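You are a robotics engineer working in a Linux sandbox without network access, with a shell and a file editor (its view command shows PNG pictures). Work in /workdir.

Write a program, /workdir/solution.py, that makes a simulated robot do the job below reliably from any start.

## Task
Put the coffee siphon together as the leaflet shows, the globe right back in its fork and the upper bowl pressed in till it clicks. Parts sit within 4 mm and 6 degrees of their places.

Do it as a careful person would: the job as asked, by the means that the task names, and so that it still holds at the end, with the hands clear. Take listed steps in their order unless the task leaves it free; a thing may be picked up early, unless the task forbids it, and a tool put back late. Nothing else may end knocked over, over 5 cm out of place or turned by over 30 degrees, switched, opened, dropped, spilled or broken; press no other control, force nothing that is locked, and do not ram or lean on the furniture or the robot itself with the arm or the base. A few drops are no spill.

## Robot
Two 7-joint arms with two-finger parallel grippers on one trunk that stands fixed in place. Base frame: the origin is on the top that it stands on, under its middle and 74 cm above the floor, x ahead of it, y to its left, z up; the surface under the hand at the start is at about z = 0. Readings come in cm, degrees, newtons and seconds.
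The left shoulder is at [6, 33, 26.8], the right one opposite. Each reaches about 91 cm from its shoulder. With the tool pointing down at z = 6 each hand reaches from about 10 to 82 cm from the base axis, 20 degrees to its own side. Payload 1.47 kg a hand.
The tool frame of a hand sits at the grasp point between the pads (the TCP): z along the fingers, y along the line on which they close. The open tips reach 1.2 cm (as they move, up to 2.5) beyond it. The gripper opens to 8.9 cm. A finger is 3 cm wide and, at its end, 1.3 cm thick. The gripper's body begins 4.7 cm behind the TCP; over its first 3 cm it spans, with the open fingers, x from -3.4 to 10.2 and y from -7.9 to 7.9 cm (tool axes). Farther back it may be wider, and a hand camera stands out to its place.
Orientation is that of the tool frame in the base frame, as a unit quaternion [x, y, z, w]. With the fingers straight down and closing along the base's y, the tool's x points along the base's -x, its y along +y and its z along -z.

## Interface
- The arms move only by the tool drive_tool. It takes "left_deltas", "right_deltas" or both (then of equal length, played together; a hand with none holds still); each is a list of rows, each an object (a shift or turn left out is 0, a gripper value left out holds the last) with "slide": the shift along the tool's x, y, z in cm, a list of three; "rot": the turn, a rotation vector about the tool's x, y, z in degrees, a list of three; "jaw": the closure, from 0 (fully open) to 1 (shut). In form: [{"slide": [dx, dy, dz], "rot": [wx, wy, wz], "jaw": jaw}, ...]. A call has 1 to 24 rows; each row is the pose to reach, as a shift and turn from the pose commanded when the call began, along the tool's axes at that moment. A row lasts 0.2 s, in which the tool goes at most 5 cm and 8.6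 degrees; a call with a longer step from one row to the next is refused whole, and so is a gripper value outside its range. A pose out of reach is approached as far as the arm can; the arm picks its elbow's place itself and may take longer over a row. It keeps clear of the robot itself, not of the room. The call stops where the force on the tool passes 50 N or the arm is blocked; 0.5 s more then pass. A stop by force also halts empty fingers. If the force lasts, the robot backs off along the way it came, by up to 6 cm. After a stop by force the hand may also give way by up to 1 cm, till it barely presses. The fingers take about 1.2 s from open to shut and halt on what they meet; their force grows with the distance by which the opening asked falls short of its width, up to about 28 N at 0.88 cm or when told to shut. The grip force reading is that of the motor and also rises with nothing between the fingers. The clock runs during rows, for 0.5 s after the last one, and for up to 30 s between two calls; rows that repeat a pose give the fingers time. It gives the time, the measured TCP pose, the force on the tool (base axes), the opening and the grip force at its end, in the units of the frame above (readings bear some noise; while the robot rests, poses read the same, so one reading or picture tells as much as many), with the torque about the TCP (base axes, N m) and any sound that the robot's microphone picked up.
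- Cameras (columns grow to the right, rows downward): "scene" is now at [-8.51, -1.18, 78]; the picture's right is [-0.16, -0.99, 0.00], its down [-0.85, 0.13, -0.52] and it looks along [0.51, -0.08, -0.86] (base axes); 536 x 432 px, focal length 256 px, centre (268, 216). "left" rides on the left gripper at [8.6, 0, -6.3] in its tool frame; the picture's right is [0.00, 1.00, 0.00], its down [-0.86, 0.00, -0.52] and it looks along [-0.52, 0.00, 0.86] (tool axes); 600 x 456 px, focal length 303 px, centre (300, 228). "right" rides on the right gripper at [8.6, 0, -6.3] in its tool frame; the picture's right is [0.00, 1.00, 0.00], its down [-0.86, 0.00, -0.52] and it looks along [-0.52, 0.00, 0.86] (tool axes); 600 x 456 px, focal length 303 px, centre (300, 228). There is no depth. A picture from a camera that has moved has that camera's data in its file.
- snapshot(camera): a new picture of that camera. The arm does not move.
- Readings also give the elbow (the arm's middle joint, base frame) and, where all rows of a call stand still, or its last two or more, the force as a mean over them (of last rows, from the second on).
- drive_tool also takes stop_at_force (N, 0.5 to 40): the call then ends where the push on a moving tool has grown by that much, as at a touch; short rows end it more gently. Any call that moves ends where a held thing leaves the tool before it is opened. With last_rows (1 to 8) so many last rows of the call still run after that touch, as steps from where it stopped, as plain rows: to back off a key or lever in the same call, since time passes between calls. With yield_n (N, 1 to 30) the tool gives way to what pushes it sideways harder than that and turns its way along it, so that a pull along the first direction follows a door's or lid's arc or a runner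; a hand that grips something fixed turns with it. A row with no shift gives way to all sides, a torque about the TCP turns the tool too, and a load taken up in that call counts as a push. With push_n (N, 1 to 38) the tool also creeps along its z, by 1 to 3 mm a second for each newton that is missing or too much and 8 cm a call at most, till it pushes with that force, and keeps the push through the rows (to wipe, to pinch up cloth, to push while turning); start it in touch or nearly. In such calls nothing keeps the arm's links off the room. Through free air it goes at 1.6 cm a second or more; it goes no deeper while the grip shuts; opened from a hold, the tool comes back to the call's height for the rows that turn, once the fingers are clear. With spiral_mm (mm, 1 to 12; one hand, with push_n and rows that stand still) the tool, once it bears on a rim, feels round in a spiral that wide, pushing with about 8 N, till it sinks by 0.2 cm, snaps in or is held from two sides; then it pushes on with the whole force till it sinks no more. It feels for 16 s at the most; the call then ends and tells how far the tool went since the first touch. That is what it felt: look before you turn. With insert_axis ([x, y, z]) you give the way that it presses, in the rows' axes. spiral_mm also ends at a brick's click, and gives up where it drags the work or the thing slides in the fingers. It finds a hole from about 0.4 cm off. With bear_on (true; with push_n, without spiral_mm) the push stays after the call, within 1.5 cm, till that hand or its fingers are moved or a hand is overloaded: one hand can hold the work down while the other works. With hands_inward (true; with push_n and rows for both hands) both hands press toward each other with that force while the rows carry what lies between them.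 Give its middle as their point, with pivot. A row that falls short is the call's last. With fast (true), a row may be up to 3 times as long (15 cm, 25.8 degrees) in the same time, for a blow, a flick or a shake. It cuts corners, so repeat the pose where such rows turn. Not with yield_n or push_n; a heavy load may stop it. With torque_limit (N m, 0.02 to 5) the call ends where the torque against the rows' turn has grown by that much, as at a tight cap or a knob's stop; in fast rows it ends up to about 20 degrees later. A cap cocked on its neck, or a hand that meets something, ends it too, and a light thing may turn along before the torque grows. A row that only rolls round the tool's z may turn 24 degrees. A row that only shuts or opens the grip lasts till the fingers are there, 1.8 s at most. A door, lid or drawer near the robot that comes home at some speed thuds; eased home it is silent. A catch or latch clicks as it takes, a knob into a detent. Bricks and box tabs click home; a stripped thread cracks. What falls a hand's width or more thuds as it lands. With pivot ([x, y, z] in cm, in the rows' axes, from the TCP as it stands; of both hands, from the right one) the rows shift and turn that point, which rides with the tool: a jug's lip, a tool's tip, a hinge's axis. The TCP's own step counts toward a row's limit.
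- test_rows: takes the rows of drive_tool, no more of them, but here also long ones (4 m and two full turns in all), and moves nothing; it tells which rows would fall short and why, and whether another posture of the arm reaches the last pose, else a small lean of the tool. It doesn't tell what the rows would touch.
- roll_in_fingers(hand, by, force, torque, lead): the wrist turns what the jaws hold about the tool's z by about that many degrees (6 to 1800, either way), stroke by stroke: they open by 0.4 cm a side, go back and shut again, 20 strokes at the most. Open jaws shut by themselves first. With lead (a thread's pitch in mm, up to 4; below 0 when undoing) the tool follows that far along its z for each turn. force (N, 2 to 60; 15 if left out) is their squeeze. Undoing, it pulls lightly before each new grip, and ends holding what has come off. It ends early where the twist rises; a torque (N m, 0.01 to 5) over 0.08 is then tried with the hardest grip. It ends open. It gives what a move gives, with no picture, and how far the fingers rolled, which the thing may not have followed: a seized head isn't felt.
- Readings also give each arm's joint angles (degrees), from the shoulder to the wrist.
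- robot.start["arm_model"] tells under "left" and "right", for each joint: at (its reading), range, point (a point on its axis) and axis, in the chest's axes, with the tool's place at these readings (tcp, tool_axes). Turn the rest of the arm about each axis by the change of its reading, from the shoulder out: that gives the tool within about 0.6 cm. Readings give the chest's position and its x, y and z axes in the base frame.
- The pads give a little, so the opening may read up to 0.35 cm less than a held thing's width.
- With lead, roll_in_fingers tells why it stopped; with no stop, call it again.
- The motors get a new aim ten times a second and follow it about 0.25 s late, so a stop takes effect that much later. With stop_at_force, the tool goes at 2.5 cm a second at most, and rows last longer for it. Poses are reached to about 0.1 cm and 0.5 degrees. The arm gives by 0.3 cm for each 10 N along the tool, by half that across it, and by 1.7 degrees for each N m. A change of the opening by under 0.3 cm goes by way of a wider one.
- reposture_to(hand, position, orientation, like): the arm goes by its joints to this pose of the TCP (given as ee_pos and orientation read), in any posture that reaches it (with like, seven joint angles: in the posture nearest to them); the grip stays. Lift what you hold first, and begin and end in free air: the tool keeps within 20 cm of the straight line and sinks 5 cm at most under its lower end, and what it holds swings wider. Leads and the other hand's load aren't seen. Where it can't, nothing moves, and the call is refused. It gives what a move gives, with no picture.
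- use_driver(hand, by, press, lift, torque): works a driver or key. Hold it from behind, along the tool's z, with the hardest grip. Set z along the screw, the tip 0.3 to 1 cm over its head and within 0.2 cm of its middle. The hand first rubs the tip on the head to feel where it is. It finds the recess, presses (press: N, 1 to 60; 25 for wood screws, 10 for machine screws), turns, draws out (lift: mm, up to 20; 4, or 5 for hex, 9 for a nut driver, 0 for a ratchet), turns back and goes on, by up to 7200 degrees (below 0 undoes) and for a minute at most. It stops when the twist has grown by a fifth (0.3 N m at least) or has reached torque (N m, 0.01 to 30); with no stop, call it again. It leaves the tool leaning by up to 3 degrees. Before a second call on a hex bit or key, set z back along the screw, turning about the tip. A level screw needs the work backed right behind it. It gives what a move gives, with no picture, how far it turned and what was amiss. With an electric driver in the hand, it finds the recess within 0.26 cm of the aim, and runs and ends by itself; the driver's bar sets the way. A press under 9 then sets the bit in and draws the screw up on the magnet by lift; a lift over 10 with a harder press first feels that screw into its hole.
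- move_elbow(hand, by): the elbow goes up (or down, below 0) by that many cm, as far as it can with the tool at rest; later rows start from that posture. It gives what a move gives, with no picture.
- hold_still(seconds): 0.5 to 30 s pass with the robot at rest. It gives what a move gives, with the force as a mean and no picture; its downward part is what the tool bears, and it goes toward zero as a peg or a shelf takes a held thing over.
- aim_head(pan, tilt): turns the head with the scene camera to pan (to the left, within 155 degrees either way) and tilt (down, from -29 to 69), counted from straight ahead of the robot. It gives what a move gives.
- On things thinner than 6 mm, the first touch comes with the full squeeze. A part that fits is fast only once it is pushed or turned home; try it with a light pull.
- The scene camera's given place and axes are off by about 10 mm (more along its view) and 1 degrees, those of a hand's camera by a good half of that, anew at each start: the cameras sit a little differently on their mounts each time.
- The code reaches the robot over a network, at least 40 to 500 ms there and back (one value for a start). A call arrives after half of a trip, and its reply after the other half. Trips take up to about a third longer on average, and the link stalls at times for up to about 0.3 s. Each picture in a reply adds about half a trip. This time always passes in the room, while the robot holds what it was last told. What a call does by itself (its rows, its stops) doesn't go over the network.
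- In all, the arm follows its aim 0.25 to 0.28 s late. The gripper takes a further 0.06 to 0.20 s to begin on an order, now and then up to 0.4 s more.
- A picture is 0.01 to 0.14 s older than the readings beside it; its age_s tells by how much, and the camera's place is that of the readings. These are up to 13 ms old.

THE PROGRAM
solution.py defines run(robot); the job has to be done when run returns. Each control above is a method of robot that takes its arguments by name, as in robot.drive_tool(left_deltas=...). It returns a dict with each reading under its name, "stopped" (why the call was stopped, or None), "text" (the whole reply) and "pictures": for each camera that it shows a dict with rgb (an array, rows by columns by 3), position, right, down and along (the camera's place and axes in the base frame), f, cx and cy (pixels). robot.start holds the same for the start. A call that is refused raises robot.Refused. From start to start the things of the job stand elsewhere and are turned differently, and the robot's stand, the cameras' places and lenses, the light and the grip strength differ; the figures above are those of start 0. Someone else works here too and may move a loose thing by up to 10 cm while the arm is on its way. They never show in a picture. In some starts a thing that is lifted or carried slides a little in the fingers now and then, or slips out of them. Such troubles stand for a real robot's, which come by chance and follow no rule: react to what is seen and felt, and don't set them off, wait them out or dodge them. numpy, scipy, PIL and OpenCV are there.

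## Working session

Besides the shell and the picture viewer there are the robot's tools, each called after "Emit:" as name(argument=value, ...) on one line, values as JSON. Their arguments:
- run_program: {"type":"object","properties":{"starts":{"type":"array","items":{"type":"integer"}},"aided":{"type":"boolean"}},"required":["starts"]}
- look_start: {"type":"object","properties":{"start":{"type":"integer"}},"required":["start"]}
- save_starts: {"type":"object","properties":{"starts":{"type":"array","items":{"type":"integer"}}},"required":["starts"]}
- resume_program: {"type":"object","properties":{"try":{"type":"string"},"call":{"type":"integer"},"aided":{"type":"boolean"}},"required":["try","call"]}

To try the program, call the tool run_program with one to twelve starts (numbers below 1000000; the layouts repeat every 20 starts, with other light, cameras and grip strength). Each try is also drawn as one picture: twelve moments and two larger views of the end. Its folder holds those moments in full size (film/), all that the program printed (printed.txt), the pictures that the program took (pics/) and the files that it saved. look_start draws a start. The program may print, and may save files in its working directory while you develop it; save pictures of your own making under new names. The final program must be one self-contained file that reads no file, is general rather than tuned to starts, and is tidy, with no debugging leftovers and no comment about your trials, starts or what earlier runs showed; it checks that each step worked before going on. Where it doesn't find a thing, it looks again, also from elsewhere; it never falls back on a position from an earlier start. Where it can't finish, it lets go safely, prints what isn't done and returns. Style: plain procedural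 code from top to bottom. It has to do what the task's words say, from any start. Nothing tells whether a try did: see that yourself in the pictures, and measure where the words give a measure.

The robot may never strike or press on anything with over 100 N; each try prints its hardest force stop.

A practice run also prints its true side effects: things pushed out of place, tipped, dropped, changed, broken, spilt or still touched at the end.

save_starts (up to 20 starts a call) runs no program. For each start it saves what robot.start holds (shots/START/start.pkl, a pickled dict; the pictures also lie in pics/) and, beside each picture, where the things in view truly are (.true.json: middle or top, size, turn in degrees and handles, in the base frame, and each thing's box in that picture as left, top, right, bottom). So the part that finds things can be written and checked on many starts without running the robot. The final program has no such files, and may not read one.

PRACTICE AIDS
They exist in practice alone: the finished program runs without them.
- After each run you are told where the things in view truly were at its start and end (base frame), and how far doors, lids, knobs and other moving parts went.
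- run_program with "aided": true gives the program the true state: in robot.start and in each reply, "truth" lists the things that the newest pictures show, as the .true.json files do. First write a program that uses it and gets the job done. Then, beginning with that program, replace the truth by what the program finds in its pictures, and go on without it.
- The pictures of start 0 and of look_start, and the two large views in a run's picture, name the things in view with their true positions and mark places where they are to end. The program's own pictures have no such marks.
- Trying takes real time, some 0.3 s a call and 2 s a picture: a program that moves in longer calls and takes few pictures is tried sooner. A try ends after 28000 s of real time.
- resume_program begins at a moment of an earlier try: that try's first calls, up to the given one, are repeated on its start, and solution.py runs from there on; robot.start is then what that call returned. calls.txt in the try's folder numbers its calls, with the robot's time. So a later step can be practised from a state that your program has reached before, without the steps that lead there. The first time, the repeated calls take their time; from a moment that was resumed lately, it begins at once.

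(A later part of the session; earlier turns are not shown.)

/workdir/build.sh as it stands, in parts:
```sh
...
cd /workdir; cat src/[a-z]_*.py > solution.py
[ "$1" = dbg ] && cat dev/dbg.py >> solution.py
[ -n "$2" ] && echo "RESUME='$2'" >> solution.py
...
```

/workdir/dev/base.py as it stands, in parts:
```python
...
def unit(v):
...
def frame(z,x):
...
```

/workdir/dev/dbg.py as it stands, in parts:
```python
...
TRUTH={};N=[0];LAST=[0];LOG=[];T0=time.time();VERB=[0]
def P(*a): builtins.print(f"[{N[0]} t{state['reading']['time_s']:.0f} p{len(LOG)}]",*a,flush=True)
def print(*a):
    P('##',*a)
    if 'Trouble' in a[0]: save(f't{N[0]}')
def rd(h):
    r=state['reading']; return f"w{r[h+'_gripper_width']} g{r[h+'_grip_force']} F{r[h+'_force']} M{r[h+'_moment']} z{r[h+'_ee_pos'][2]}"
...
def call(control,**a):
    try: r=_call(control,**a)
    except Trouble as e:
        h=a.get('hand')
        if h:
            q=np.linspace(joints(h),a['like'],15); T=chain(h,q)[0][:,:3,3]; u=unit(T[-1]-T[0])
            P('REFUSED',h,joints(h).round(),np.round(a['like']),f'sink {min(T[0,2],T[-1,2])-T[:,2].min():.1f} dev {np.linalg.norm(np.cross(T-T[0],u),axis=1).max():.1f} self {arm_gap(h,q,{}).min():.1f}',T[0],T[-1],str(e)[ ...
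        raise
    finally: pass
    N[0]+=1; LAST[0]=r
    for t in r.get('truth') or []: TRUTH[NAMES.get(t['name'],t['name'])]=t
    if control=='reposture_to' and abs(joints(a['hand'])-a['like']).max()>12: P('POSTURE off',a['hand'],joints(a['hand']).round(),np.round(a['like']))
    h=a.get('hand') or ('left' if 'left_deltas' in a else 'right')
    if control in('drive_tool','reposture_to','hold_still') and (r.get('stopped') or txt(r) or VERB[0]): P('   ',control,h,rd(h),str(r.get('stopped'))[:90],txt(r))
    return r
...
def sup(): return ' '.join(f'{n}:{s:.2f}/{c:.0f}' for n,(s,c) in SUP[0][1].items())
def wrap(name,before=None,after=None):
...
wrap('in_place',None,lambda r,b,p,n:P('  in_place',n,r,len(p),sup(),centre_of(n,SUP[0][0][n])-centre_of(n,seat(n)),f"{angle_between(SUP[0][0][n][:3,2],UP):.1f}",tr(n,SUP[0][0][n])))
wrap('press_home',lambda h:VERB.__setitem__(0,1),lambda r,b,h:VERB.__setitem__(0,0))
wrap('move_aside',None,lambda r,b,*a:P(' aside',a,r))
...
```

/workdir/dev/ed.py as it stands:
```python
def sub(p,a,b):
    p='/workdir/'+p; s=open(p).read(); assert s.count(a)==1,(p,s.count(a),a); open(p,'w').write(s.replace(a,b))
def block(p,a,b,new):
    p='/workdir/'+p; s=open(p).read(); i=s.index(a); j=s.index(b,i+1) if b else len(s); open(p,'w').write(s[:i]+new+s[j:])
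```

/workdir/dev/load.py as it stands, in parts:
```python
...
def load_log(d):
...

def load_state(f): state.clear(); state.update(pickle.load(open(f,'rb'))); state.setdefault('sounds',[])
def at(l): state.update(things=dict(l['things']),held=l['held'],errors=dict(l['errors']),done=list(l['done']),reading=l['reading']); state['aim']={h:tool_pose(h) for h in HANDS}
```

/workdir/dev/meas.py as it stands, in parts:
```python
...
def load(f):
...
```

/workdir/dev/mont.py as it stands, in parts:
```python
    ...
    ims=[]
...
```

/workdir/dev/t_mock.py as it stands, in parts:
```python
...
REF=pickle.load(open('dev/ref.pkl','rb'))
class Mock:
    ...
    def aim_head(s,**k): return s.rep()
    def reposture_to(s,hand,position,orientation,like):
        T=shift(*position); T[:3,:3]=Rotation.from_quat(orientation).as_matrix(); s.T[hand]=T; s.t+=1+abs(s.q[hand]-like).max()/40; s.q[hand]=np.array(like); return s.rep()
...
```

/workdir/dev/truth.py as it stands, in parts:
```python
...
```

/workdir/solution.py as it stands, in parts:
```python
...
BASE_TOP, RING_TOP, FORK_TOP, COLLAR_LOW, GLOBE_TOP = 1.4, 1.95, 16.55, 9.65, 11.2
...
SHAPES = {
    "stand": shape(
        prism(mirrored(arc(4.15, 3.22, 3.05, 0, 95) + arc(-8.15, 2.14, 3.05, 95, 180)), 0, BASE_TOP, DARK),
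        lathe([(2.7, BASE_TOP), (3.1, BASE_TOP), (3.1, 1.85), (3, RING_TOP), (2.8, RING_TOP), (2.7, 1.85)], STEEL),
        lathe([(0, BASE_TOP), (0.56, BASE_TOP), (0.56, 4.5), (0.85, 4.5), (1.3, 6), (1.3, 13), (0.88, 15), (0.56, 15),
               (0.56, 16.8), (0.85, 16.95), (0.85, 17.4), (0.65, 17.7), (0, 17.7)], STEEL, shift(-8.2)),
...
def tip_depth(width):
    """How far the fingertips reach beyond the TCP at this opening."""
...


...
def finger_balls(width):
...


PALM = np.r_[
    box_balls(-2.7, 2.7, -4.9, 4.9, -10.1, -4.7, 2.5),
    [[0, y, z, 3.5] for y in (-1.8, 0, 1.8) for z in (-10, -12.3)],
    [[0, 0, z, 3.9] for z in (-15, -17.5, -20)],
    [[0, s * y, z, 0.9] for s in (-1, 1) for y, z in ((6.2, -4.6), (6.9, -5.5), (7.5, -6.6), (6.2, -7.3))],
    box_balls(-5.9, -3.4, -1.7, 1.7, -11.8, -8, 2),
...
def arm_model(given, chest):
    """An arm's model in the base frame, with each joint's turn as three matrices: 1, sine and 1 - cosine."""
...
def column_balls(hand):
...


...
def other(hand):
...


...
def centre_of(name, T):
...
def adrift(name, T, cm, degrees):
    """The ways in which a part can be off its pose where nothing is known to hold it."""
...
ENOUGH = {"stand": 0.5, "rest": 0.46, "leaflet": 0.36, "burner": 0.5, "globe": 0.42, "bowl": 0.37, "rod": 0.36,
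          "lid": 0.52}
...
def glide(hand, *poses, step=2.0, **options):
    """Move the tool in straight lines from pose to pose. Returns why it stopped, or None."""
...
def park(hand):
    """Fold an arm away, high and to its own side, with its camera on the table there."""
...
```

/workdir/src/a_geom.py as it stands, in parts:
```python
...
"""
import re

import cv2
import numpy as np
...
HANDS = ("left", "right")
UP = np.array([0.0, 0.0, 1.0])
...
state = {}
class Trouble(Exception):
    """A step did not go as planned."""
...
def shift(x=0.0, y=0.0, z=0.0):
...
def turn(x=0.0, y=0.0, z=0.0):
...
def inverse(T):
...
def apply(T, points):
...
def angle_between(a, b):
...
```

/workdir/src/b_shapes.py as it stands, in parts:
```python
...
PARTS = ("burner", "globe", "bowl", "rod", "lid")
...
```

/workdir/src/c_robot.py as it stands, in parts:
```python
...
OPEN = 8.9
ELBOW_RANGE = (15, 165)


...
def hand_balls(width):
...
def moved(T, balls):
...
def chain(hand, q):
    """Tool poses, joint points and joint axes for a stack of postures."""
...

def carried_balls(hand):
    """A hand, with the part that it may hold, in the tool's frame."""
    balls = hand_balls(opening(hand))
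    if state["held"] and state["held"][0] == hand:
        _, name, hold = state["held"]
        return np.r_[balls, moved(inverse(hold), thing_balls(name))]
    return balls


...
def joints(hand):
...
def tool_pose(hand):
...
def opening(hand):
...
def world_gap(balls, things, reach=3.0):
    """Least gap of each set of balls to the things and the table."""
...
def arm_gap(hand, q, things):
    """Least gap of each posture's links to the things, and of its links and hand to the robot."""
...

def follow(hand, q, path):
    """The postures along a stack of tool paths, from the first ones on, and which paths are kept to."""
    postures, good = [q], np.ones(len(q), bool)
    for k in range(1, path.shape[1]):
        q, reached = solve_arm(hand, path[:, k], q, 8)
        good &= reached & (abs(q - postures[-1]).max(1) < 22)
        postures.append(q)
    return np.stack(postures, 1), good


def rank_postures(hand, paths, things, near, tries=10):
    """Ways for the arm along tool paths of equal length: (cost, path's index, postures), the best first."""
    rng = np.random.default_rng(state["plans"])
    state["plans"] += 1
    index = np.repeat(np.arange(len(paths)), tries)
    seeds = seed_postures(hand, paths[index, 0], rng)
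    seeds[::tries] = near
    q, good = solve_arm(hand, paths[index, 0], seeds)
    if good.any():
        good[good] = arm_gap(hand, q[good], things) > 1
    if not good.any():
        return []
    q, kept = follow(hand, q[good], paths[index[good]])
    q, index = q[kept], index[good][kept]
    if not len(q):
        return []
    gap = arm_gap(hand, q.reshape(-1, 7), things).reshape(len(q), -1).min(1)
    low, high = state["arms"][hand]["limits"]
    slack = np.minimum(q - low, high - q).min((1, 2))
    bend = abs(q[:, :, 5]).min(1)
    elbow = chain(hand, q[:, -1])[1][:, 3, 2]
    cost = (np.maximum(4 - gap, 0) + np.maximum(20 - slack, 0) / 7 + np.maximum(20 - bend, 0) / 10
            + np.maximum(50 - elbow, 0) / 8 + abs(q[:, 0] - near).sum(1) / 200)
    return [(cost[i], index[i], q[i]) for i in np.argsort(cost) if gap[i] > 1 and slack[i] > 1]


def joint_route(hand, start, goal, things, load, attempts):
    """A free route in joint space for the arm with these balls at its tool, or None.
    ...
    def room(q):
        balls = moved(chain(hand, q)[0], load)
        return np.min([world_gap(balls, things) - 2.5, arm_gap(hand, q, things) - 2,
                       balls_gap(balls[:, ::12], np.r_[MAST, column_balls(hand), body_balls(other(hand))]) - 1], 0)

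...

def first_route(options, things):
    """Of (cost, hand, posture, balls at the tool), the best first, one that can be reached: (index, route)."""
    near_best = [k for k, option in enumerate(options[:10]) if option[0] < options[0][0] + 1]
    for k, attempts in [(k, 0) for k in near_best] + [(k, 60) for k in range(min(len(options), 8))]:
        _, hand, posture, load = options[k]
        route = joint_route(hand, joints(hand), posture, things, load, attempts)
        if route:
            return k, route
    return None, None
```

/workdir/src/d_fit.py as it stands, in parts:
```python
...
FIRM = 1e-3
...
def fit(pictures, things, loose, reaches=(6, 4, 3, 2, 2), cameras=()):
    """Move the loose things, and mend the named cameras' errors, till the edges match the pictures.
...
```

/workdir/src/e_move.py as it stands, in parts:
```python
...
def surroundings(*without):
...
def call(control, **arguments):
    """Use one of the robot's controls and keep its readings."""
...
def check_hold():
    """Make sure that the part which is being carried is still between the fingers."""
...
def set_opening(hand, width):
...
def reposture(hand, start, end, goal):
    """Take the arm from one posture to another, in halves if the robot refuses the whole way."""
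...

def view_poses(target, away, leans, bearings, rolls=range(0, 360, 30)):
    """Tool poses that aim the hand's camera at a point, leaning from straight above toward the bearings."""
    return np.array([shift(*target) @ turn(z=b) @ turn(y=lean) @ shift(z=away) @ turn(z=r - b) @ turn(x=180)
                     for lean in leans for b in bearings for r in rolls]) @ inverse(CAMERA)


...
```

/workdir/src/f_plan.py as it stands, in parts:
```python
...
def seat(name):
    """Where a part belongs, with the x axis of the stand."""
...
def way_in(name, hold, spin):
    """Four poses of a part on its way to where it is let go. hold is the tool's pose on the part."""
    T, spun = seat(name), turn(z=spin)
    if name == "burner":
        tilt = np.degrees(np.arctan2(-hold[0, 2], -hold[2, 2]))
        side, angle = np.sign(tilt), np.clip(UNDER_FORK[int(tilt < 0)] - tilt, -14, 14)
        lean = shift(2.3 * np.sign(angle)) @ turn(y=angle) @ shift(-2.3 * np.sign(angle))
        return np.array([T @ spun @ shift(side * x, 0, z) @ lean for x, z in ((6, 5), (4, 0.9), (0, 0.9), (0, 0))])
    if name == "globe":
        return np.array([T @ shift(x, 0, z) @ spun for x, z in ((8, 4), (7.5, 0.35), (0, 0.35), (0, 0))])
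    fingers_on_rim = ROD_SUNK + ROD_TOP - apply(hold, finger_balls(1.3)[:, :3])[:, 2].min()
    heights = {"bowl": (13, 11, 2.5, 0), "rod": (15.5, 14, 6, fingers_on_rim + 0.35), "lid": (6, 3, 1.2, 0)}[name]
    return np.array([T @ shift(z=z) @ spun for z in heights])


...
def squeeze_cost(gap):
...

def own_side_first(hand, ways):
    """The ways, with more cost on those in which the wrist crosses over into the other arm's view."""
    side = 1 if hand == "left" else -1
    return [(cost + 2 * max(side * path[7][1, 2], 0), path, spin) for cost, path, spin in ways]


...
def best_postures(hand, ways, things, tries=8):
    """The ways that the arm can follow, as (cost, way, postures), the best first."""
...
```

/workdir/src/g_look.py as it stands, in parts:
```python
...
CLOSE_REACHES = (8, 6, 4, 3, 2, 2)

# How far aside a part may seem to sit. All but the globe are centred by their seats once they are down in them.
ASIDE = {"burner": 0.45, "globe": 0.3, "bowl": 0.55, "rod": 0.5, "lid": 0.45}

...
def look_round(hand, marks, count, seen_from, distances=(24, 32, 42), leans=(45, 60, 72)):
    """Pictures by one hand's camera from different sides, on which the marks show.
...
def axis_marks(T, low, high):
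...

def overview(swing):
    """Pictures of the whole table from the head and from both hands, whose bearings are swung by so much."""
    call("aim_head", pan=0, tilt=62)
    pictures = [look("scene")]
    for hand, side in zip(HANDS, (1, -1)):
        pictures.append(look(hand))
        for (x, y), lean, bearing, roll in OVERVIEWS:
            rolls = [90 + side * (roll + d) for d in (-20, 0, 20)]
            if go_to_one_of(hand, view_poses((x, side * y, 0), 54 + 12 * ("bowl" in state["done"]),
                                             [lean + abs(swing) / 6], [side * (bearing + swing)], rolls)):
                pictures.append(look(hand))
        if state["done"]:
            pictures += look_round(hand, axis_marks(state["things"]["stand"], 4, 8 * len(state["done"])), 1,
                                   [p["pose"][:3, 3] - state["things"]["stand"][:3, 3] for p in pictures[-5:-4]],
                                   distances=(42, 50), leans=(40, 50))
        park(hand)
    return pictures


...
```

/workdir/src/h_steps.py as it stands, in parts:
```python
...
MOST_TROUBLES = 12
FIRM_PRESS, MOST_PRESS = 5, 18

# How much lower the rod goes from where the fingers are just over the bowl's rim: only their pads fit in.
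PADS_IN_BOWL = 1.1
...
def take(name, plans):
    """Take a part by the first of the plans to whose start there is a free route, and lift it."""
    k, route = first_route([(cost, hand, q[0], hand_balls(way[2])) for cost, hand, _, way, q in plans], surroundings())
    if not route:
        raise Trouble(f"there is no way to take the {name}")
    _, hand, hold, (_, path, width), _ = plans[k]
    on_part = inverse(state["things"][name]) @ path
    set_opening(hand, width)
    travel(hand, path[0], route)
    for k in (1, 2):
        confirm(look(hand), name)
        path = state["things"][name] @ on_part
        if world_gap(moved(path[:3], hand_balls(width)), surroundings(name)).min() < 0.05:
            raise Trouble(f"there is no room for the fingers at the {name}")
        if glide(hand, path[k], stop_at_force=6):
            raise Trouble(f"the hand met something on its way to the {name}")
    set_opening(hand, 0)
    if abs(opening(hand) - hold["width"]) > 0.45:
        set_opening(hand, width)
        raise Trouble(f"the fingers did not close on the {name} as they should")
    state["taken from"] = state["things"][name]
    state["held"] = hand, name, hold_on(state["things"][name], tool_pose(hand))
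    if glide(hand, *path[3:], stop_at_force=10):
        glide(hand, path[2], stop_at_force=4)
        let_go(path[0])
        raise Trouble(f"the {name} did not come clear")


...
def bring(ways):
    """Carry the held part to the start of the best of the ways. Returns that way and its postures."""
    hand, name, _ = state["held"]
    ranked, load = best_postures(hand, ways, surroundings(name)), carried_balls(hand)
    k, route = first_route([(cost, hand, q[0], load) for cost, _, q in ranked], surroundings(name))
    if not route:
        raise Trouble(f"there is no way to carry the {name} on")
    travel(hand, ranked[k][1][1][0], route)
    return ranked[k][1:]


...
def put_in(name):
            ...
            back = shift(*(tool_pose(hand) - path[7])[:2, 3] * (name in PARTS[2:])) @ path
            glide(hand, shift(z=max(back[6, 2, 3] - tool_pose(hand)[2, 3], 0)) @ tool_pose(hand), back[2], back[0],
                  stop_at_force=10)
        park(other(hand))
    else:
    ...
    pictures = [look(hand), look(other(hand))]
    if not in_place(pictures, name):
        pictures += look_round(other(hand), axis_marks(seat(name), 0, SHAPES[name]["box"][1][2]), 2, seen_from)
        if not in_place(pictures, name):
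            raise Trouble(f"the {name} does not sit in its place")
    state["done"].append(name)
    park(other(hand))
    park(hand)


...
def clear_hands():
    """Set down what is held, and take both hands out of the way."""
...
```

```bash
cd /workdir && cat runs/020_start49/printed.txt | grep -v -E "POSTURE|REFUSED|recognise (stand|rest|leaflet|lid|rod|bowl|globe)" | cut -c1-250 | head -40; python3 - <<'E'
import pickle
L=pickle.load(open('/workdir/runs/020_start49/log.pkl','rb'))
last=None
for k,l in enumerate(L):
    t=l['truth'].get('burner')
    s=str({a:b for a,b in t.items() if a not in('box',)})
    if s!=last: print(k,s)
    last=s
E
```

```text
[42 t62 p9] survey [] stand[ 39.2 -18.1   8.9]@0 rest[20.6  0.7  5.2]@0 leaflet[ 48.1 -59.2  13.3]@0 burner[56.8 -7.5  2.3]@0 lid[47.8  4.   1.5]@0 globe[ 62.1 -22.7   5.6]@0 bowl[25.1  5.4  2.7]@83 rod[16.9  3.2 12. ]@0 real 72
[42 t62 p9] INSTALL burner real 72
[42 t62 p9]  take burner left cost 7.1 tilt 42 w 7.5
[47 t79 p10]   confirm burner:0.81/96 globe:0.66/101 lid:0.89/10 [-0.08  0.12 -0.  ] err[-0.03 -0.03 -0.  ] tilt 0.0/0
[50 t83 p11]   confirm burner:0.80/92 globe:0.71/105 lid:0.00/0 [-0.02  0.01 -0.  ] err[-0.05 -0.02 -0.  ] tilt 0.0/0
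[53 t92 p11]   lifted w4.83 g26.9 F[0.5, -0.4, -1.2] M[0.0, 0.03, -0.02] z11.5
[54 t94 p11]     reposture_to left w0.0 g22.6 F[0.6, 0.9, 0.8] M[0.02, -0.01, 0.02] z10.2 stopped (left hand): the held thing left the tool; the commanded pose is now the measured  []
[55 t97 p11] ## Trouble: the burner is no longer in the fingers.
[97 t160 p20]   recognise burner True 6 burner:0.44/261
[97 t160 p20] survey [] stand[ 39.2 -18.1   8.9]@0 rest[20.6  0.7  5.2]@0 leaflet[ 48.1 -59.2  13.3]@0 globe[ 62.1 -22.7   5.6]@0 bowl[25.1  5.4  2.6]@83 lid[47.8  4.   1.5]@0 rod[16.8  3.2 12. ]@0 burner[46.5 -7.6  3.5]@5 real 184
[97 t160 p20] INSTALL burner real 184
[97 t160 p20]  take burner right cost 6.3 tilt 42 w 7.5
[101 t174 p21]    confirm raised burner:0.33/94 lid:0.83/36
[101 t174 p21] ## Trouble: the burner is not where it was.
[144 t242 p30]   recognise burner False 1 burner:0.50/396
[144 t242 p30]   recognise burner False 6 burner:0.47/265
[185 t310 p39]   recognise burner True 6 burner:0.44/495
[185 t310 p39] survey [] stand[ 39.2 -18.1   8.8]@0 rest[20.6  0.7  5.2]@0 leaflet[ 48.1 -59.2  13.3]@0 globe[ 62.1 -22.7   5.6]@0 bowl[25.1  5.4  2.7]@83 lid[47.8  4.   1.5]@0 rod[16.9  3.2 12. ]@0 burner[46.6 -7.6  3.4]@6 real 353
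[185 t310 p39] INSTALL burner real 353
[185 t310 p39]  take burner left cost 7.3 tilt 42 w 7.5
[191 t326 p40]    confirm raised burner:0.33/93 lid:0.81/50
[191 t326 p40] ## Trouble: the burner is not where it was.
[234 t391 p49]   recognise burner True 1 burner:0.52/379
[234 t391 p49] survey [] stand[ 39.2 -18.1   8.8]@0 rest[20.6  0.7  5.2]@0 leaflet[ 48.1 -59.2  13.3]@0 globe[ 62.1 -22.7   5.6]@0 burner[46.6 -7.7  3.4]@6 rod[16.9  3.2 12. ]@0 lid[47.8  4.   1.5]@0 bowl[25.1  5.4  2.6]@83 real 444
[234 t391 p49] INSTALL burner real 444
[234 t391 p49]  take burner right cost 6.5 tilt 42 w 7.5
[239 t402 p50]    confirm raised burner:0.32/95 lid:0.78/36
[239 t402 p50] ## Trouble: the burner is not where it was.
[280 t462 p59]   recognise burner True 1 burner:0.53/430
[280 t462 p59] survey [] stand[ 39.2 -18.1   8.8]@0 rest[20.6  0.7  5.2]@0 leaflet[ 48.  -59.2  13.3]@0 globe[ 62.1 -22.7   5.6]@0 burner[46.6 -7.7  3.4]@6 rod[16.8  3.2 12. ]@0 lid[47.8  4.   1.5]@0 bowl[25.1  5.4  2.7]@83 real 526
[280 t462 p59] INSTALL burner real 526
[280 t462 p59]  take burner right cost 6.8 tilt 42 w 7.5
[284 t471 p60]    confirm raised burner:0.32/94 lid:0.80/36
[284 t471 p60] ## Trouble: the burner is not where it was.
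[287 t480 p60] ## Not in place: burner, globe, bowl, rod, lid.
[287 t480 p60] real 544
0 {'name': 'spirit burner', 'centre': [56.7, -7.4, 2.3], 'size': [5.0, 5.0, 4.6], 'yaw': 84.0, 'tilt': 0, 'foot_top_z': [0.0, 4.6]}
11 {'name': 'spirit burner', 'centre': [47.1, -7.4, 1.9], 'size': [5.0, 5.0, 4.6], 'yaw': 129.0, 'tilt': 138, 'foot_top_z': [-2.1, 5.8]}
```

```bash
cd /workdir && cp -r src src_v1 && python3 - <<'E'
exec(open('dev/ed.py').read())
# ---- postures
sub('src/c_robot.py','ELBOW_RANGE = (15, 165)\n','ELBOW_RANGE = (20, 165)\n\n# The robot keeps its elbows up: it does not take a posture in which one hangs lower than this.\nMOST_SAG = 6\n')
sub('src/c_robot.py','''def carried_balls(hand):
    """A hand, with the part that it may hold, in the tool's frame."""
    balls = hand_balls(opening(hand))
''','''def carried_balls(hand, width=None):
    """A hand, at this opening or as it is, with the part that it may hold, in the tool's frame."""
    balls = hand_balls(opening(hand) if width is None else width)
''')
sub('src/c_robot.py','''def follow(hand, q, path):''','''def sag(points):
    """How far the elbow of each posture is below the highest place to which it could swing."""
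    elbow, line = points[:, 3] - points[:, 1], unit(points[:, 4] - points[:, 1])
    out = elbow - line * np.sum(elbow * line, 1, keepdims=True)
    return np.linalg.norm(out, axis=1) * np.linalg.norm(line[:, :2], axis=1) - out[:, 2]


def follow(hand, q, path):''')
sub('src/c_robot.py','''    elbow = chain(hand, q[:, -1])[1][:, 3, 2]
''','''    hang = sag(chain(hand, q[:, 0])[1])
''')
sub('src/c_robot.py','np.maximum(50 - elbow, 0) / 8 +','np.maximum(hang - 1.5, 0) / 2 +')
sub('src/c_robot.py','if gap[i] > 1 and slack[i] > 1]','if gap[i] > 1 and slack[i] > 1 and hang[i] < MOST_SAG]')
sub('src/c_robot.py','''        balls = moved(chain(hand, q)[0], load)
        return np.min([world_gap(balls, things) - 2.5, arm_gap(hand, q, things) - 2,
''','''        tools, points, _ = chain(hand, q)
        balls = moved(tools, load)
        return np.min([world_gap(balls, things) - 2.5, arm_gap(hand, q, things) - 2, MOST_SAG - sag(points),
''')
block('src/c_robot.py','def first_route',None,'''def first_route(options, things):
    """Of (cost, hand, tool pose, posture, opening), the best first, one that can be reached: (index, route)."""
    near_best = [k for k, option in enumerate(options[:10]) if option[0] < options[0][0] + 1]
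    for k, attempts in [(k, 0) for k in near_best] + [(k, 60) for k in range(min(len(options), 8))]:
        _, hand, _, posture, width = options[k]
        route = joint_route(hand, joints(hand), posture, things, carried_balls(hand, width), attempts)
        if route:
            return k, route
    return None, None


''')
block('src/e_move.py','def reposture','def view_poses','''def reposture(hand, end, goal):
    """Take the arm to a posture, in halves if the robot refuses the whole way. Tells whether it got there."""
    try:
        stopped = call("reposture_to", hand=hand, position=goal[:3, 3].tolist(), like=end.tolist(),
                       orientation=Rotation.from_matrix(goal[:3, :3]).as_quat().tolist())["stopped"]
    except Trouble:
        middle = (joints(hand) + end) / 2
        return (abs(end - middle).max() > 8 and reposture(hand, middle, chain(hand, middle)[0][0])
                and abs(joints(hand) - end).max() < 1.5 * abs(end - middle).max() and reposture(hand, end, goal))
    state["aim"][hand] = tool_pose(hand) if stopped else goal
    check_hold()
    if stopped:
        raise Trouble(f"the {hand} arm stopped: {stopped}")
    elbows = chain(hand, [joints(hand), end])[1][:, 3]
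    return np.linalg.norm(elbows[0] - elbows[1]) < 4 and abs(joints(hand) - end).max() < 60


def travel(options, things):
    """Take an arm to the best that it can reach of (cost, hand, tool pose, posture, opening or None).

    Where the robot refuses a route or leaves it, a new one is planned. Returns the option's index, or None.
    """
    order = list(range(len(options)))
    for _ in range(4):
        k, route = first_route([options[i] for i in order], things)
        if not route:
            break
        chosen = order.pop(k)
        _, hand, goal, _, width = options[chosen]
        if width is not None:
            set_opening(hand, width)
        stops = [q for a, b in zip(route, route[1:]) for q in np.linspace(a, b, int(abs(b - a).max() / 60) + 2)[1:]]
        if all(reposture(hand, q, goal if q is stops[-1] else chain(hand, q)[0][0]) for q in stops):
            return chosen
        order = [i for i in order if options[i][1] == hand] + [chosen]
    return None


def go_to_one_of(hand, poses):
    """Take the empty hand to the easiest of the poses. Tells whether there was one."""
    things = surroundings()
    poses = poses[world_gap(moved(poses, carried_balls(hand)), things) > 2.5]
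    ranked = rank_postures(hand, poses[:, None], things, joints(hand), 6)[:3] if len(poses) else []
    return travel([(cost, hand, poses[i], q[0], None) for cost, i, q in ranked], things) is not None


''')
sub('src/h_steps.py','''    k, route = first_route([(cost, hand, q[0], hand_balls(way[2])) for cost, hand, _, way, q in plans], surroundings())
    if not route:
''','''    k = travel([(cost, hand, way[1][0], q[0], way[2]) for cost, hand, _, way, q in plans], surroundings())
    if k is None:
''')
sub('src/h_steps.py','''    set_opening(hand, width)
    travel(hand, path[0], route)
    for k in''','''    for k in''')
sub('src/h_steps.py','''    ranked, load = best_postures(hand, ways, surroundings(name)), carried_balls(hand)
    k, route = first_route([(cost, hand, q[0], load) for cost, _, q in ranked], surroundings(name))
    if not route:
        raise Trouble(f"there is no way to carry the {name} on")
    travel(hand, ranked[k][1][1][0], route)
''','''    ranked = best_postures(hand, ways, surroundings(name))
    k = travel([(cost, hand, way[1][0], q[0], None) for cost, way, q in ranked], surroundings(name))
    if k is None:
        raise Trouble(f"there is no way to carry the {name} on")
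''')
E
cat dev/t_mock.py
```

```text
exec(open('/workdir/dev/load.py').read())
REF=pickle.load(open('dev/ref.pkl','rb'))
class Mock:
    class Refused(Exception): pass
    def __init__(s,st):
        s.start=st; s.q={h:np.array(st[h+'_joint angles'],float) for h in HANDS}; s.w={h:8.9 for h in HANDS}; s.t=0; s.n=0; s.T={}; s.mingap=9
        for h in HANDS:
            T=shift(*st[h+'_ee_pos']); T[:3,:3]=Rotation.from_quat(st[h+'_orientation']).as_matrix(); s.T[h]=T
    def rep(s,stopped=None):
        s.n+=1; r={'time_s':s.t,'stopped':stopped,'text':'heard: snap'}
        for h in HANDS: r.update({h+'_ee_pos':s.T[h][:3,3].tolist(),h+'_orientation':Rotation.from_matrix(s.T[h][:3,:3]).as_quat().tolist(),h+'_joint angles':s.q[h].tolist(),h+'_gripper_width':s.w[h],h+'_grip_force':27,h+'_force':[0,0,0]})
        return r
    def hold_still(s,seconds): s.t+=seconds; return s.rep()
    def aim_head(s,**k): return s.rep()
    def reposture_to(s,hand,position,orientation,like):
        T=shift(*position); T[:3,:3]=Rotation.from_quat(orientation).as_matrix(); s.T[hand]=T; s.t+=1+abs(s.q[hand]-like).max()/40; s.q[hand]=np.array(like); return s.rep()
    def drive_tool(s,stop_at_force=None,**k):
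        (key,rows),=k.items(); h=key[:-7]; T0=s.T[h]; s.t+=.7
        for r in rows:
            s.t+=.25
            if 'jaw' in r: s.w[h]=OPEN*(1-r['jaw']) if r['jaw']<1 else W[0]; s.t+=1; continue
            T=T0@from_twist(r['slide']+r['rot']); q,ok=solve_arm(h,T,[s.q[h]])
            if not ok[0]: print('   unreachable'); return s.rep()
            s.q[h]=q[0]; s.T[h]=T
            if stop_at_force==3 and state['held'] and SET[0] and apply(T@inverse(state['held'][2]),SHAPES[state['held'][1]]['edges'][:,0])[:,2].min()<0.01: return s.rep('force')
        return s.rep()
W=[0];SET=[0]
def look(c): pause(); return {'pose':tool_pose(c)@CAMERA if c in HANDS else np.eye(4)}
def confirm(*a): pass
def measure(*a,**k): return True
def in_place(p,n): state['things'][n]=seat(n); return True
def tilt_of(p): return np.degrees(np.arctan2(-p[0,2],-p[2,2]))
_take=take
def take(n,pl):
    if pl: W[0]=pl[0][2]['width']; print(f"| {n} {pl[0][1][0]} t{tilt_of(pl[0][2]['pose']):.0f} c{pl[0][0]:.1f}",end=' ',flush=True)
    _take(n,pl)
_sd=set_down
def set_down(sp): SET[0]=1; n=state['held'][1]; _sd(sp); SET[0]=0; print('->',centre_of(n,state['things'][n]).round(0),end=' ')
_lr=look_round
def look_round(h,m,c,*a,**k):
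    r=_lr(h,m,c,*a,**k)
    if len(r)<c: print(f'VIEWS{len(r)}',end=' ')
    return r
def survey():
    if state['troubles']: raise SystemError
    overview(0); state['things']=dict(TH)
    feet = [apply(T, thing_balls(name)[:, :3]) for name, T in state["things"].items()]
    feet = np.concatenate(feet + [column_balls(hand)[:, :3] for hand in HANDS] + [[[0, 0, 0]]])
    state["table"] = feet[feet[:, 2] < 1, :2].tolist()
if __name__=='__main__':
  for L in map(int,sys.argv[1:]):
    D=pickle.load(open(REF[L]['dir']+'/data.pkl','rb')); TH=REF[L]['things']; R=Mock(D['start']); t=time.time(); print(L,end=' ')
    try: run(R)
    except SystemError: pass
    print(f'   calls {R.n} sim {R.t:.0f} cpu {time.time()-t:.0f}',flush=True)
```

```bash
cd /workdir && cat > dev/t_creep.py <<'E'
exec(open('/workdir/dev/load.py').read())
def creep1(pictures,ms=0.3):
    things=surroundings("unseen")
    loose = {"stand": (things['stand'], np.array([ms, ms, ms/3, FIRM, FIRM, 1 if ms>.1 else FIRM])), "globe": (things['globe'], np.array([0.4,0.4,0.1,FIRM,FIRM,FIRM]))}
    things, support = fit(pictures, things, loose, CLOSE_REACHES)
    return (inverse(things['stand'])@things['globe'])[:2,3],support
E=[]
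for d in sorted(glob.glob('runs/020_*')):
    load_state(sorted(glob.glob(d+'/state_*.pkl'))[0]); L=load_log(d)
    for k in range(1,len(L)-1):
        if L[k-1]['held'] and not L[k]['held'] and L[k-1]['held'][1] in PARTS[1:] and L[k]['pic']['camera'] in HANDS and 'globe' in L[k]['things'] and L[k]['things']['globe'][2,3]>5:
            at(L[k+1]); tr=L[k+1]['truth']; s=tr['stand']; F=shift(*s['centre'][:2])@turn(z=s['yaw']-90)@shift(2.0)
            dd=apply(inverse(F),np.array([tr['globe']['centre']]))[0][:2]
            a,su=creep1([L[k]['pic'],L[k+1]['pic']]); b,_=creep1([L[k]['pic'],L[k+1]['pic']],FIRM)
            E.append(np.r_[a-dd,b-dd]); print(d[-2:],L[k-1]['held'][1],dd,a-dd,b-dd,' '.join(f'{n}:{s:.2f}/{c:.0f}' for n,(s,c) in su.items()))
print(np.mean(E,0),np.std(E,0))
E
python3 dev/t_creep.py
```

```text
45 globe [-0.02 -0.11] [-0.02 -0.03] [-0.03 -0.04] stand:0.74/873 globe:0.73/258
45 bowl [-0.02 -0.11] [-0.04  0.09] [-0.13  0.01] stand:0.69/714 globe:0.63/163
45 rod [-0.02 -0.11] [0.03 0.14] [0.03 0.11] stand:0.74/560 globe:0.64/146
45 lid [-0.02  0.03] [-0.  0.] [ 0.03 -0.04] stand:0.74/426 globe:0.63/133
46 globe [-0.02  0.07] [ 0.   -0.02] [0.02 0.  ] stand:0.69/762 globe:0.67/255
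46 bowl [0.12 0.07] [-0.   -0.04] [ 0.09 -0.11] stand:0.65/436 globe:0.74/105
46 rod [0.12 0.07] [ 0.03 -0.04] [0.   0.01] stand:0.65/521 globe:0.58/129
46 lid [0.12 0.07] [0.03 0.07] [0.09 0.02] stand:0.71/450 globe:0.61/144
47 globe [ 0.1  -0.03] [ 0.06 -0.03] [ 0.06 -0.  ] stand:0.67/668 globe:0.67/225
47 bowl [ 0.2  -0.02] [-0.03  0.04] [0.11 0.09] stand:0.65/378 globe:0.66/117
47 rod [ 0.4  -0.02] [-0.03  0.07] [0.05 0.08] stand:0.71/618 globe:0.56/150
47 lid [0.4  0.08] [-0.04  0.03] [0.04 0.05] stand:0.68/371 globe:0.52/158
48 globe [-0.13  0.02] [0.11 0.  ] [0.11 0.01] stand:0.67/721 globe:0.66/269
48 bowl [-0.13  0.02] [ 0.01 -0.08] [0.25 0.03] stand:0.78/525 globe:0.64/114
48 rod [ 0.04 -0.13] [0.13 0.01] [ 0.07 -0.02] stand:0.61/496 globe:0.53/125
48 lid [ 0.04 -0.13] [0.05 0.19] [0.14 0.16] stand:0.67/428 globe:0.51/87
50 globe [ 0.19 -0.03] [-0.11 -0.02] [-0.09 -0.02] stand:0.68/606 globe:0.66/247
50 bowl [ 0.26 -0.1 ] [-0.04  0.  ] [-0.15  0.17] stand:0.63/630 globe:0.60/133
50 rod [0.4  0.04] [-0.21 -0.09] [-0.18 -0.07] stand:0.60/393 globe:0.54/146
50 lid [ 0.33 -0.03] [-0.09  0.01] [-0.04  0.09] stand:0.68/444 globe:0.56/137
51 globe [-0.03 -0.07] [0.02 0.12] [0.01 0.11] stand:0.72/790 globe:0.73/254
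51 bowl [ 0.06 -0.11] [0.03 0.1 ] [ 0.08 -0.  ] stand:0.78/496 globe:0.79/127
51 rod [ 0.15 -0.16] [0.09 0.16] [0.1  0.07] stand:0.63/493 globe:0.65/148
51 lid [ 0.19 -0.07] [0.02 0.14] [-0.02  0.02] stand:0.69/653 globe:0.64/133
52 globe [-0.03 -0.02] [-0.07  0.07] [-0.07  0.11] stand:0.65/595 globe:0.66/247
52 bowl [-0.03 -0.02] [-0.06  0.06] [-0.07 -0.01] stand:0.69/411 globe:0.74/121
52 rod [0.11 0.02] [-0.01  0.04] [0.06 0.12] stand:0.70/643 globe:0.66/132
52 lid [0.11 0.02] [-0.04  0.07] [0.   0.08] stand:0.71/370 globe:0.62/119
53 globe [0.1 0.1] [ 0.04 -0.04] [ 0.05 -0.05] stand:0.72/694 globe:0.75/263
53 bowl [ 0.11 -0.13] [-0.01  0.  ] [0.05 0.13] stand:0.69/752 globe:0.65/142
53 rod [0.15 0.01] [-0.02  0.05] [0.03 0.06] stand:0.69/667 globe:0.61/136
53 lid [0.15 0.01] [0.18 0.02] [0.14 0.03] stand:0.64/401 globe:0.57/121
54 globe [-0.09  0.07] [ 0.09 -0.04] [ 0.1  -0.13] stand:0.62/871 globe:0.63/262
54 bowl [-0.02  0.14] [ 0.05 -0.01] [-0.02 -0.16] stand:0.68/515 globe:0.52/134
54 rod [-0.02  0.  ] [0.09 0.  ] [ 0.14 -0.01] stand:0.67/692 globe:0.59/133
54 lid [-0.02  0.  ] [ 0.06 -0.06] [ 0.05 -0.08] stand:0.65/477 globe:0.57/133
55 globe [-0.02  0.07] [-0.04  0.01] [-0.06  0.04] stand:0.69/764 globe:0.68/230
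55 bowl [-0.02  0.07] [-0.01  0.  ] [-0.01  0.03] stand:0.68/598 globe:0.62/131
55 rod [ 0.12 -0.07] [-0.02  0.08] [0.04 0.04] stand:0.66/484 globe:0.58/147
55 lid [ 0.12 -0.07] [-0.    0.04] [0.02 0.07] stand:0.71/377 globe:0.55/121
63 globe [-0.06 -0.05] [-0.06  0.03] [-0.03  0.01] stand:0.77/566 globe:0.74/223
63 bowl [ 0.02 -0.11] [-0.03  0.1 ] [-0.03  0.11] stand:0.71/502 globe:0.68/119
63 rod [-0.    0.03] [-0.03  0.  ] [-0.05 -0.05] stand:0.77/623 globe:0.69/157
63 lid [-0.    0.03] [-0.01  0.04] [-0.   -0.02] stand:0.80/575 globe:0.71/117
[0.   0.03 0.02 0.02] [0.07 0.06 0.08 0.07]
```

```bash
cd /workdir && python3 - <<'E'
exec(open('dev/ed.py').read())
sub('src/f_plan.py','for x, z in ((8, 4), (7.5, 0.35), (0, 0.35), (0, 0))])','for x, z in ((8, 4), (7.5, 0.35), (-0.07, 0.35), (-0.07, 0))])')
sub('src/f_plan.py','''def own_side_first(hand, ways):''','''def ways_to_push():
    """Tool paths on which shut fingertips come up to the globe's collar from before the fork, as (cost, path)."""
    collar, balls, found = state["things"]["globe"] @ shift(z=GLOBE_TOP), hand_balls(0), []
    for bearing, tilt, roll, z in product(range(-45, 46, 15), (55, 70, 85), range(0, 360, 90), (-1.6, -0.8, 0)):
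        tool = shift(z=z) @ turn(z=bearing) @ turn(y=tilt) @ turn(x=180) @ turn(z=roll) @ shift(z=-tip_depth(0))
        tools = np.array([collar @ turn(z=bearing) @ shift(x) @ turn(z=-bearing) @ tool for x in np.arange(5, 1, -0.1)])
        touch = tools[np.argmax(world_gap(moved(tools, finger_balls(0)), {"globe": state["things"]["globe"]}) < 0)]
        path = np.array([shift(*x * collar[:3, 0]) @ touch @ shift(z=-back) for x, back in ((1, 6), (1, 3), (1, 0), (0, 0))])
        gap = world_gap(moved(path, balls), surroundings("globe")).min()
        if gap > 0.4 and world_gap(moved(path, PALM), surroundings()).min() > 1:
            found.append((squeeze_cost(gap) + abs(bearing) / 15, path))
    return found


def own_side_first(hand, ways):''')
sub('src/a_geom.py','import re\n','import re\nfrom itertools import product\n')
block('src/g_look.py','def in_place','def overview','''def look_closely(marks, count):
    """Pictures of the marks from different sides, by the nearer hand and, if need be, by the other one."""
    pictures, seen_from = [], []
    for hand in sorted(HANDS, key=lambda hand: np.linalg.norm(column_balls(hand)[0, :2] - marks[0, :2])):
        if len(pictures) < count:
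            pictures += look_round(hand, marks, count - len(pictures), seen_from)
            park(hand)
    return pictures


def seat_marks(name):
    return axis_marks(seat(name), 0, SHAPES[name]["box"][1][2])


def creep():
    """How far the globe hangs out from the back of its fork."""
    return (inverse(state["things"]["stand"]) @ state["things"]["globe"])[0, 3]


def follow_globe(pictures):
    """Measure where the globe hangs in its fork, and let the parts that are in place go along."""
    loose = {"stand": (state["things"]["stand"], np.array([0.3, 0.3, 0.1, FIRM, FIRM, 1])),
             "globe": (state["things"]["globe"], np.array([0.4, 0.4, 0.1, FIRM, FIRM, FIRM]))}
    things, support = fit(pictures, surroundings("unseen"), loose, CLOSE_REACHES)
    if all(share > ENOUGH[name] and sought > 50 for name, (share, sought) in support.items()):
        state["things"]["stand"] = things["stand"]
        aside = shift(*(inverse(things["stand"]) @ things["globe"])[:2, 3])
        for name in sorted(state["done"], key=PARTS.index):
            state["things"][name] = seat(name) @ aside if name == "globe" else seat(name)


def in_place(pictures, name):
    """Measure a part that has been put in. Tells whether it sits in its place; None if it doesn't show."""
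    place = seat(name)
    things, support = fit(pictures, {**surroundings("unseen"), name: place}, {name: adrift(name, place, 0.5, 4)},
                          CLOSE_REACHES)
    share, sought = support[name]
    if sought < 20:
        return None
    off = centre_of(name, things[name]) - centre_of(name, place)
    good = bool(share > 0.75 * ENOUGH[name] and np.hypot(*off[:2]) < ASIDE[name] and abs(off[2]) < 0.38
                and angle_between(things[name][:3, 2], UP) < 5)
    state["things"][name] = shift(*off[:2] * (name == "globe")) @ place if good else things[name]
    return good


def check_done(pictures):
    """A part no longer counts as done where the pictures, and then a closer look, show it out of its place."""
    for name in sorted(state["done"], key=PARTS.index):
        if in_place(pictures, name) is False and in_place(look_closely(seat_marks(name), 3), name) is False:
            print(f"The {name} is out of its place.")
            state["done"].remove(name)


''')
sub('src/g_look.py','''# How far aside a part may seem to sit. All but the globe are centred by their seats once they are down in them.
ASIDE = {"burner": 0.45, "globe": 0.3,''','''# How far aside a part may seem to sit. The globe can be pushed back; the others are centred by their seats.
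ASIDE = {"burner": 0.45, "globe": 1.0,''')
sub('src/h_steps.py','''    if not in_place(pictures, name):
        pictures += look_round(other(hand), axis_marks(seat(name), 0, SHAPES[name]["box"][1][2]), 2, seen_from)
        if not in_place(pictures, name):
            raise Trouble(f"the {name} does not sit in its place")
    state["done"].append(name)
    park(other(hand))
    park(hand)
''','''    if "globe" in state["done"]:
        follow_globe(pictures)
    if not in_place(pictures, name):
        pictures += look_round(other(hand), seat_marks(name), 2, seen_from)
        if not in_place(pictures, name):
            raise Trouble(f"the {name} does not sit in its place")
    state["done"].append(name)
    park(other(hand))
    park(hand)


def push_back():
    """Where the globe has crept forward in its fork, push it right back with shut fingertips."""
    for _ in range(2):
        if "globe" not in state["done"] or creep() < CREPT:
            return
        ways = ways_to_push()
        plans = sorted(((cost, hand, way[1], q) for hand in HANDS
                        for cost, way, q in best_postures(hand, ways, surroundings(), 4)[:4]), key=lambda plan: plan[0])
        k = travel([(cost, hand, path[0], q[0], 0) for cost, hand, path, q in plans], surroundings())
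        if k is None:
            return
        _, hand, path, _ = plans[k]
        if not glide(hand, path[2], stop_at_force=3):
            glide(hand, shift(*-(creep() + 0.4) * seat("globe")[:3, 0]) @ path[3], step=0.1, stop_at_force=2)
        glide(hand, path[2], path[0], stop_at_force=8)
        park(hand)
        follow_globe(look_closely(axis_marks(seat("globe"), 7, 11), 2))
''')
sub('src/h_steps.py','FIRM_PRESS, MOST_PRESS = 5, 18\n','FIRM_PRESS, MOST_PRESS = 5, 18\nCREPT = 0.16\n')
E
cat > dev/x_push.py <<'E'

def run(robot):
    state.update(pickle.load(open('/workdir/runs/020_start47/state_360.pkl','rb')),robot=robot,reading=robot.start,sounds=[]); N[0]=425
    state['aim']={h:tool_pose(h) for h in HANDS}; state['done'].append('lid'); state['things']['lid']=seat('lid')
    def tru():
        s=TRUTH['stand']; F=shift(*s['centre'][:2])@turn(z=s['yaw']-90)@shift(2.0)
        return s['centre'],s['yaw'],[(n,apply(inverse(F),np.array([TRUTH[n]['centre']]))[0][:2]) for n in PARTS if n in TRUTH]
    follow_globe(look_closely(axis_marks(seat("globe"), 7, 11), 2)); P(creep(),tru())
    VERB[0]=1
    global CREPT
    push_back(); P(creep(),tru())
    CREPT=-1
    push_back(); P(creep(),tru())
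    pickle.dump(LOG,open('log.pkl','wb'))
E
python3 - <<'E'
exec(open('/workdir/dev/ed.py').read())
sub('dev/dbg.py','''def P(*a): builtins.print(f"[{N[0]} t{state['reading']['time_s']:.0f} p{len(LOG)}]",*a,flush=True)
def print(*a):
    P('##',*a)
''','''def P(*a):
    with open('log.txt','a') as f: builtins.print(f"[{N[0]} t{state['reading']['time_s']:.0f} p{len(LOG)}]",*a,file=f)
def print(*a):
    P('##',*a); builtins.print(N[0],*a)
''')
sub('dev/dbg.py',"abs(joints(a['hand'])-a['like']).max()>12","(abs(joints(a['hand'])-a['like']).max()>60 or np.linalg.norm(np.diff(chain(a['hand'],[joints(a['hand']),a['like']])[1][:,3],axis=0))>4)")
sub('dev/dbg.py',"wrap('press_home'","wrap('follow_globe',None,lambda r,b,p:P('  follow_globe',len(p),sup(),f'creep {creep():.2f}'))\nwrap('ways_to_push',None,lambda r,b:P(' PUSH',len(r),f'creep {creep():.2f}'))\nwrap('press_home'")
E
./build.sh dbg && cat dev/x_push.py >> solution.py && cat > dev/t_push.py <<'E'
exec(open('/workdir/dev/t_mock.py').read().split("if __name__")[0])
for L in range(20):
    D=pickle.load(open(REF[L]['dir']+'/data.pkl','rb')); TH=REF[L]['things']; R=Mock(D['start']); t=time.time(); start=R.start
    state.update(robot=R, reading=start,arms={hand: arm_model(start["arm_model"][hand], np.array(start["chest position"])) for hand in HANDS},things={}, table=[], done=[], held=None,booked={}, sounds=[], plans=0, troubles=0)
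    state["aim"] = {hand: tool_pose(hand) for hand in HANDS}; clear_hands(); state['things']=dict(TH)
    for n in PARTS: state['things'][n]=seat(n)
    t=time.time(); ways=ways_to_push(); t1=time.time()-t
    plans = sorted(((cost, hand, way[1], q) for hand in HANDS for cost, way, q in best_postures(hand, ways, surroundings(), 4)[:4]), key=lambda plan: plan[0])
    k = travel([(cost, hand, path[0], q[0], 0) for cost, hand, path, q in plans], surroundings())
    if k is None: print(L,len(ways),len(plans),'NONE'); continue
    c,h,p,q=plans[k]; Tl=inverse(seat('globe'))@p[3]
    print(L,len(ways),len(plans),k,h,f'{c:.1f}',Tl[:3,2],Tl[:3,0],Tl[:3,3]+tip_depth(0)*Tl[:3,2],f'{t1:.1f} {time.time()-t:.1f}')
E
python3 dev/t_push.py
```

```text
1839 solution.py
0 8 4 0 right 2.3 [-0.82 -0.   -0.57] [ 0. -1. -0.] [ 3.1 -0.   9.6] 2.0 2.1
1 8 4 0 right 2.8 [-0.82 -0.   -0.57] [ 0. -1. -0.] [ 3.1 -0.   9.6] 2.5 2.7
2 8 8 0 right 2.8 [-0.82 -0.   -0.57] [ 0. -1. -0.] [ 3.1 -0.   9.6] 2.0 2.1
3 8 8 0 right 3.4 [-0.94 -0.   -0.34] [ 0. -1. -0.] [2.8 0.  9.6] 2.1 2.6
4 8 7 0 left 3.1 [-0.82 -0.   -0.57] [ 0. -1. -0.] [ 3.1 -0.   9.6] 1.8 2.0
5 8 8 0 left 3.0 [-0.82 -0.   -0.57] [-0.57 -0.    0.82] [ 3.3 -0.   9.6] 1.9 2.0
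6 8 4 0 right 2.5 [-0.82 -0.   -0.57] [-0.  1.  0.] [3.1 0.  9.6] 2.1 2.2
7 8 8 0 right 2.6 [-0.82 -0.   -0.57] [-0.  1.  0.] [ 3.1 -0.   9.6] 1.8 1.9
8 8 4 0 right 3.4 [-0.82 -0.   -0.57] [-0.  1.  0.] [ 3.1 -0.   9.6] 1.7 1.8
9 6 8 0 right 3.2 [-0.82 -0.   -0.57] [-0.  1.  0.] [ 3.1 -0.   9.6] 1.6 2.0
10 8 8 0 right 3.2 [-0.82 -0.   -0.57] [-0.  1.  0.] [ 3.1 -0.   9.6] 1.8 2.3
11 8 4 0 right 2.8 [-0.82 -0.   -0.57] [-0.57 -0.    0.82] [ 3.3 -0.   9.6] 1.5 1.6
12 6 8 0 right 3.0 [-0.82 -0.   -0.57] [-0.  1.  0.] [ 3.1 -0.   9.6] 1.8 2.2
13 8 0 NONE
14 8 4 0 left 3.2 [-0.82 -0.   -0.57] [ 0. -1. -0.] [ 3.1 -0.   9.6] 1.5 1.6
15 3 0 NONE
16 8 4 0 right 2.4 [-0.82 -0.   -0.57] [ 0. -1. -0.] [3.1 0.  9.6] 1.4 1.5
17 8 8 2 left 3.3 [-0.82 -0.   -0.57] [-0.57 -0.    0.82] [3.3 0.  9.6] 1.6 1.7
18 8 8 0 right 3.0 [-0.82  0.   -0.57] [-0.57 -0.    0.82] [3.3 0.  9.6] 1.2 1.3
19 8 0 NONE
```

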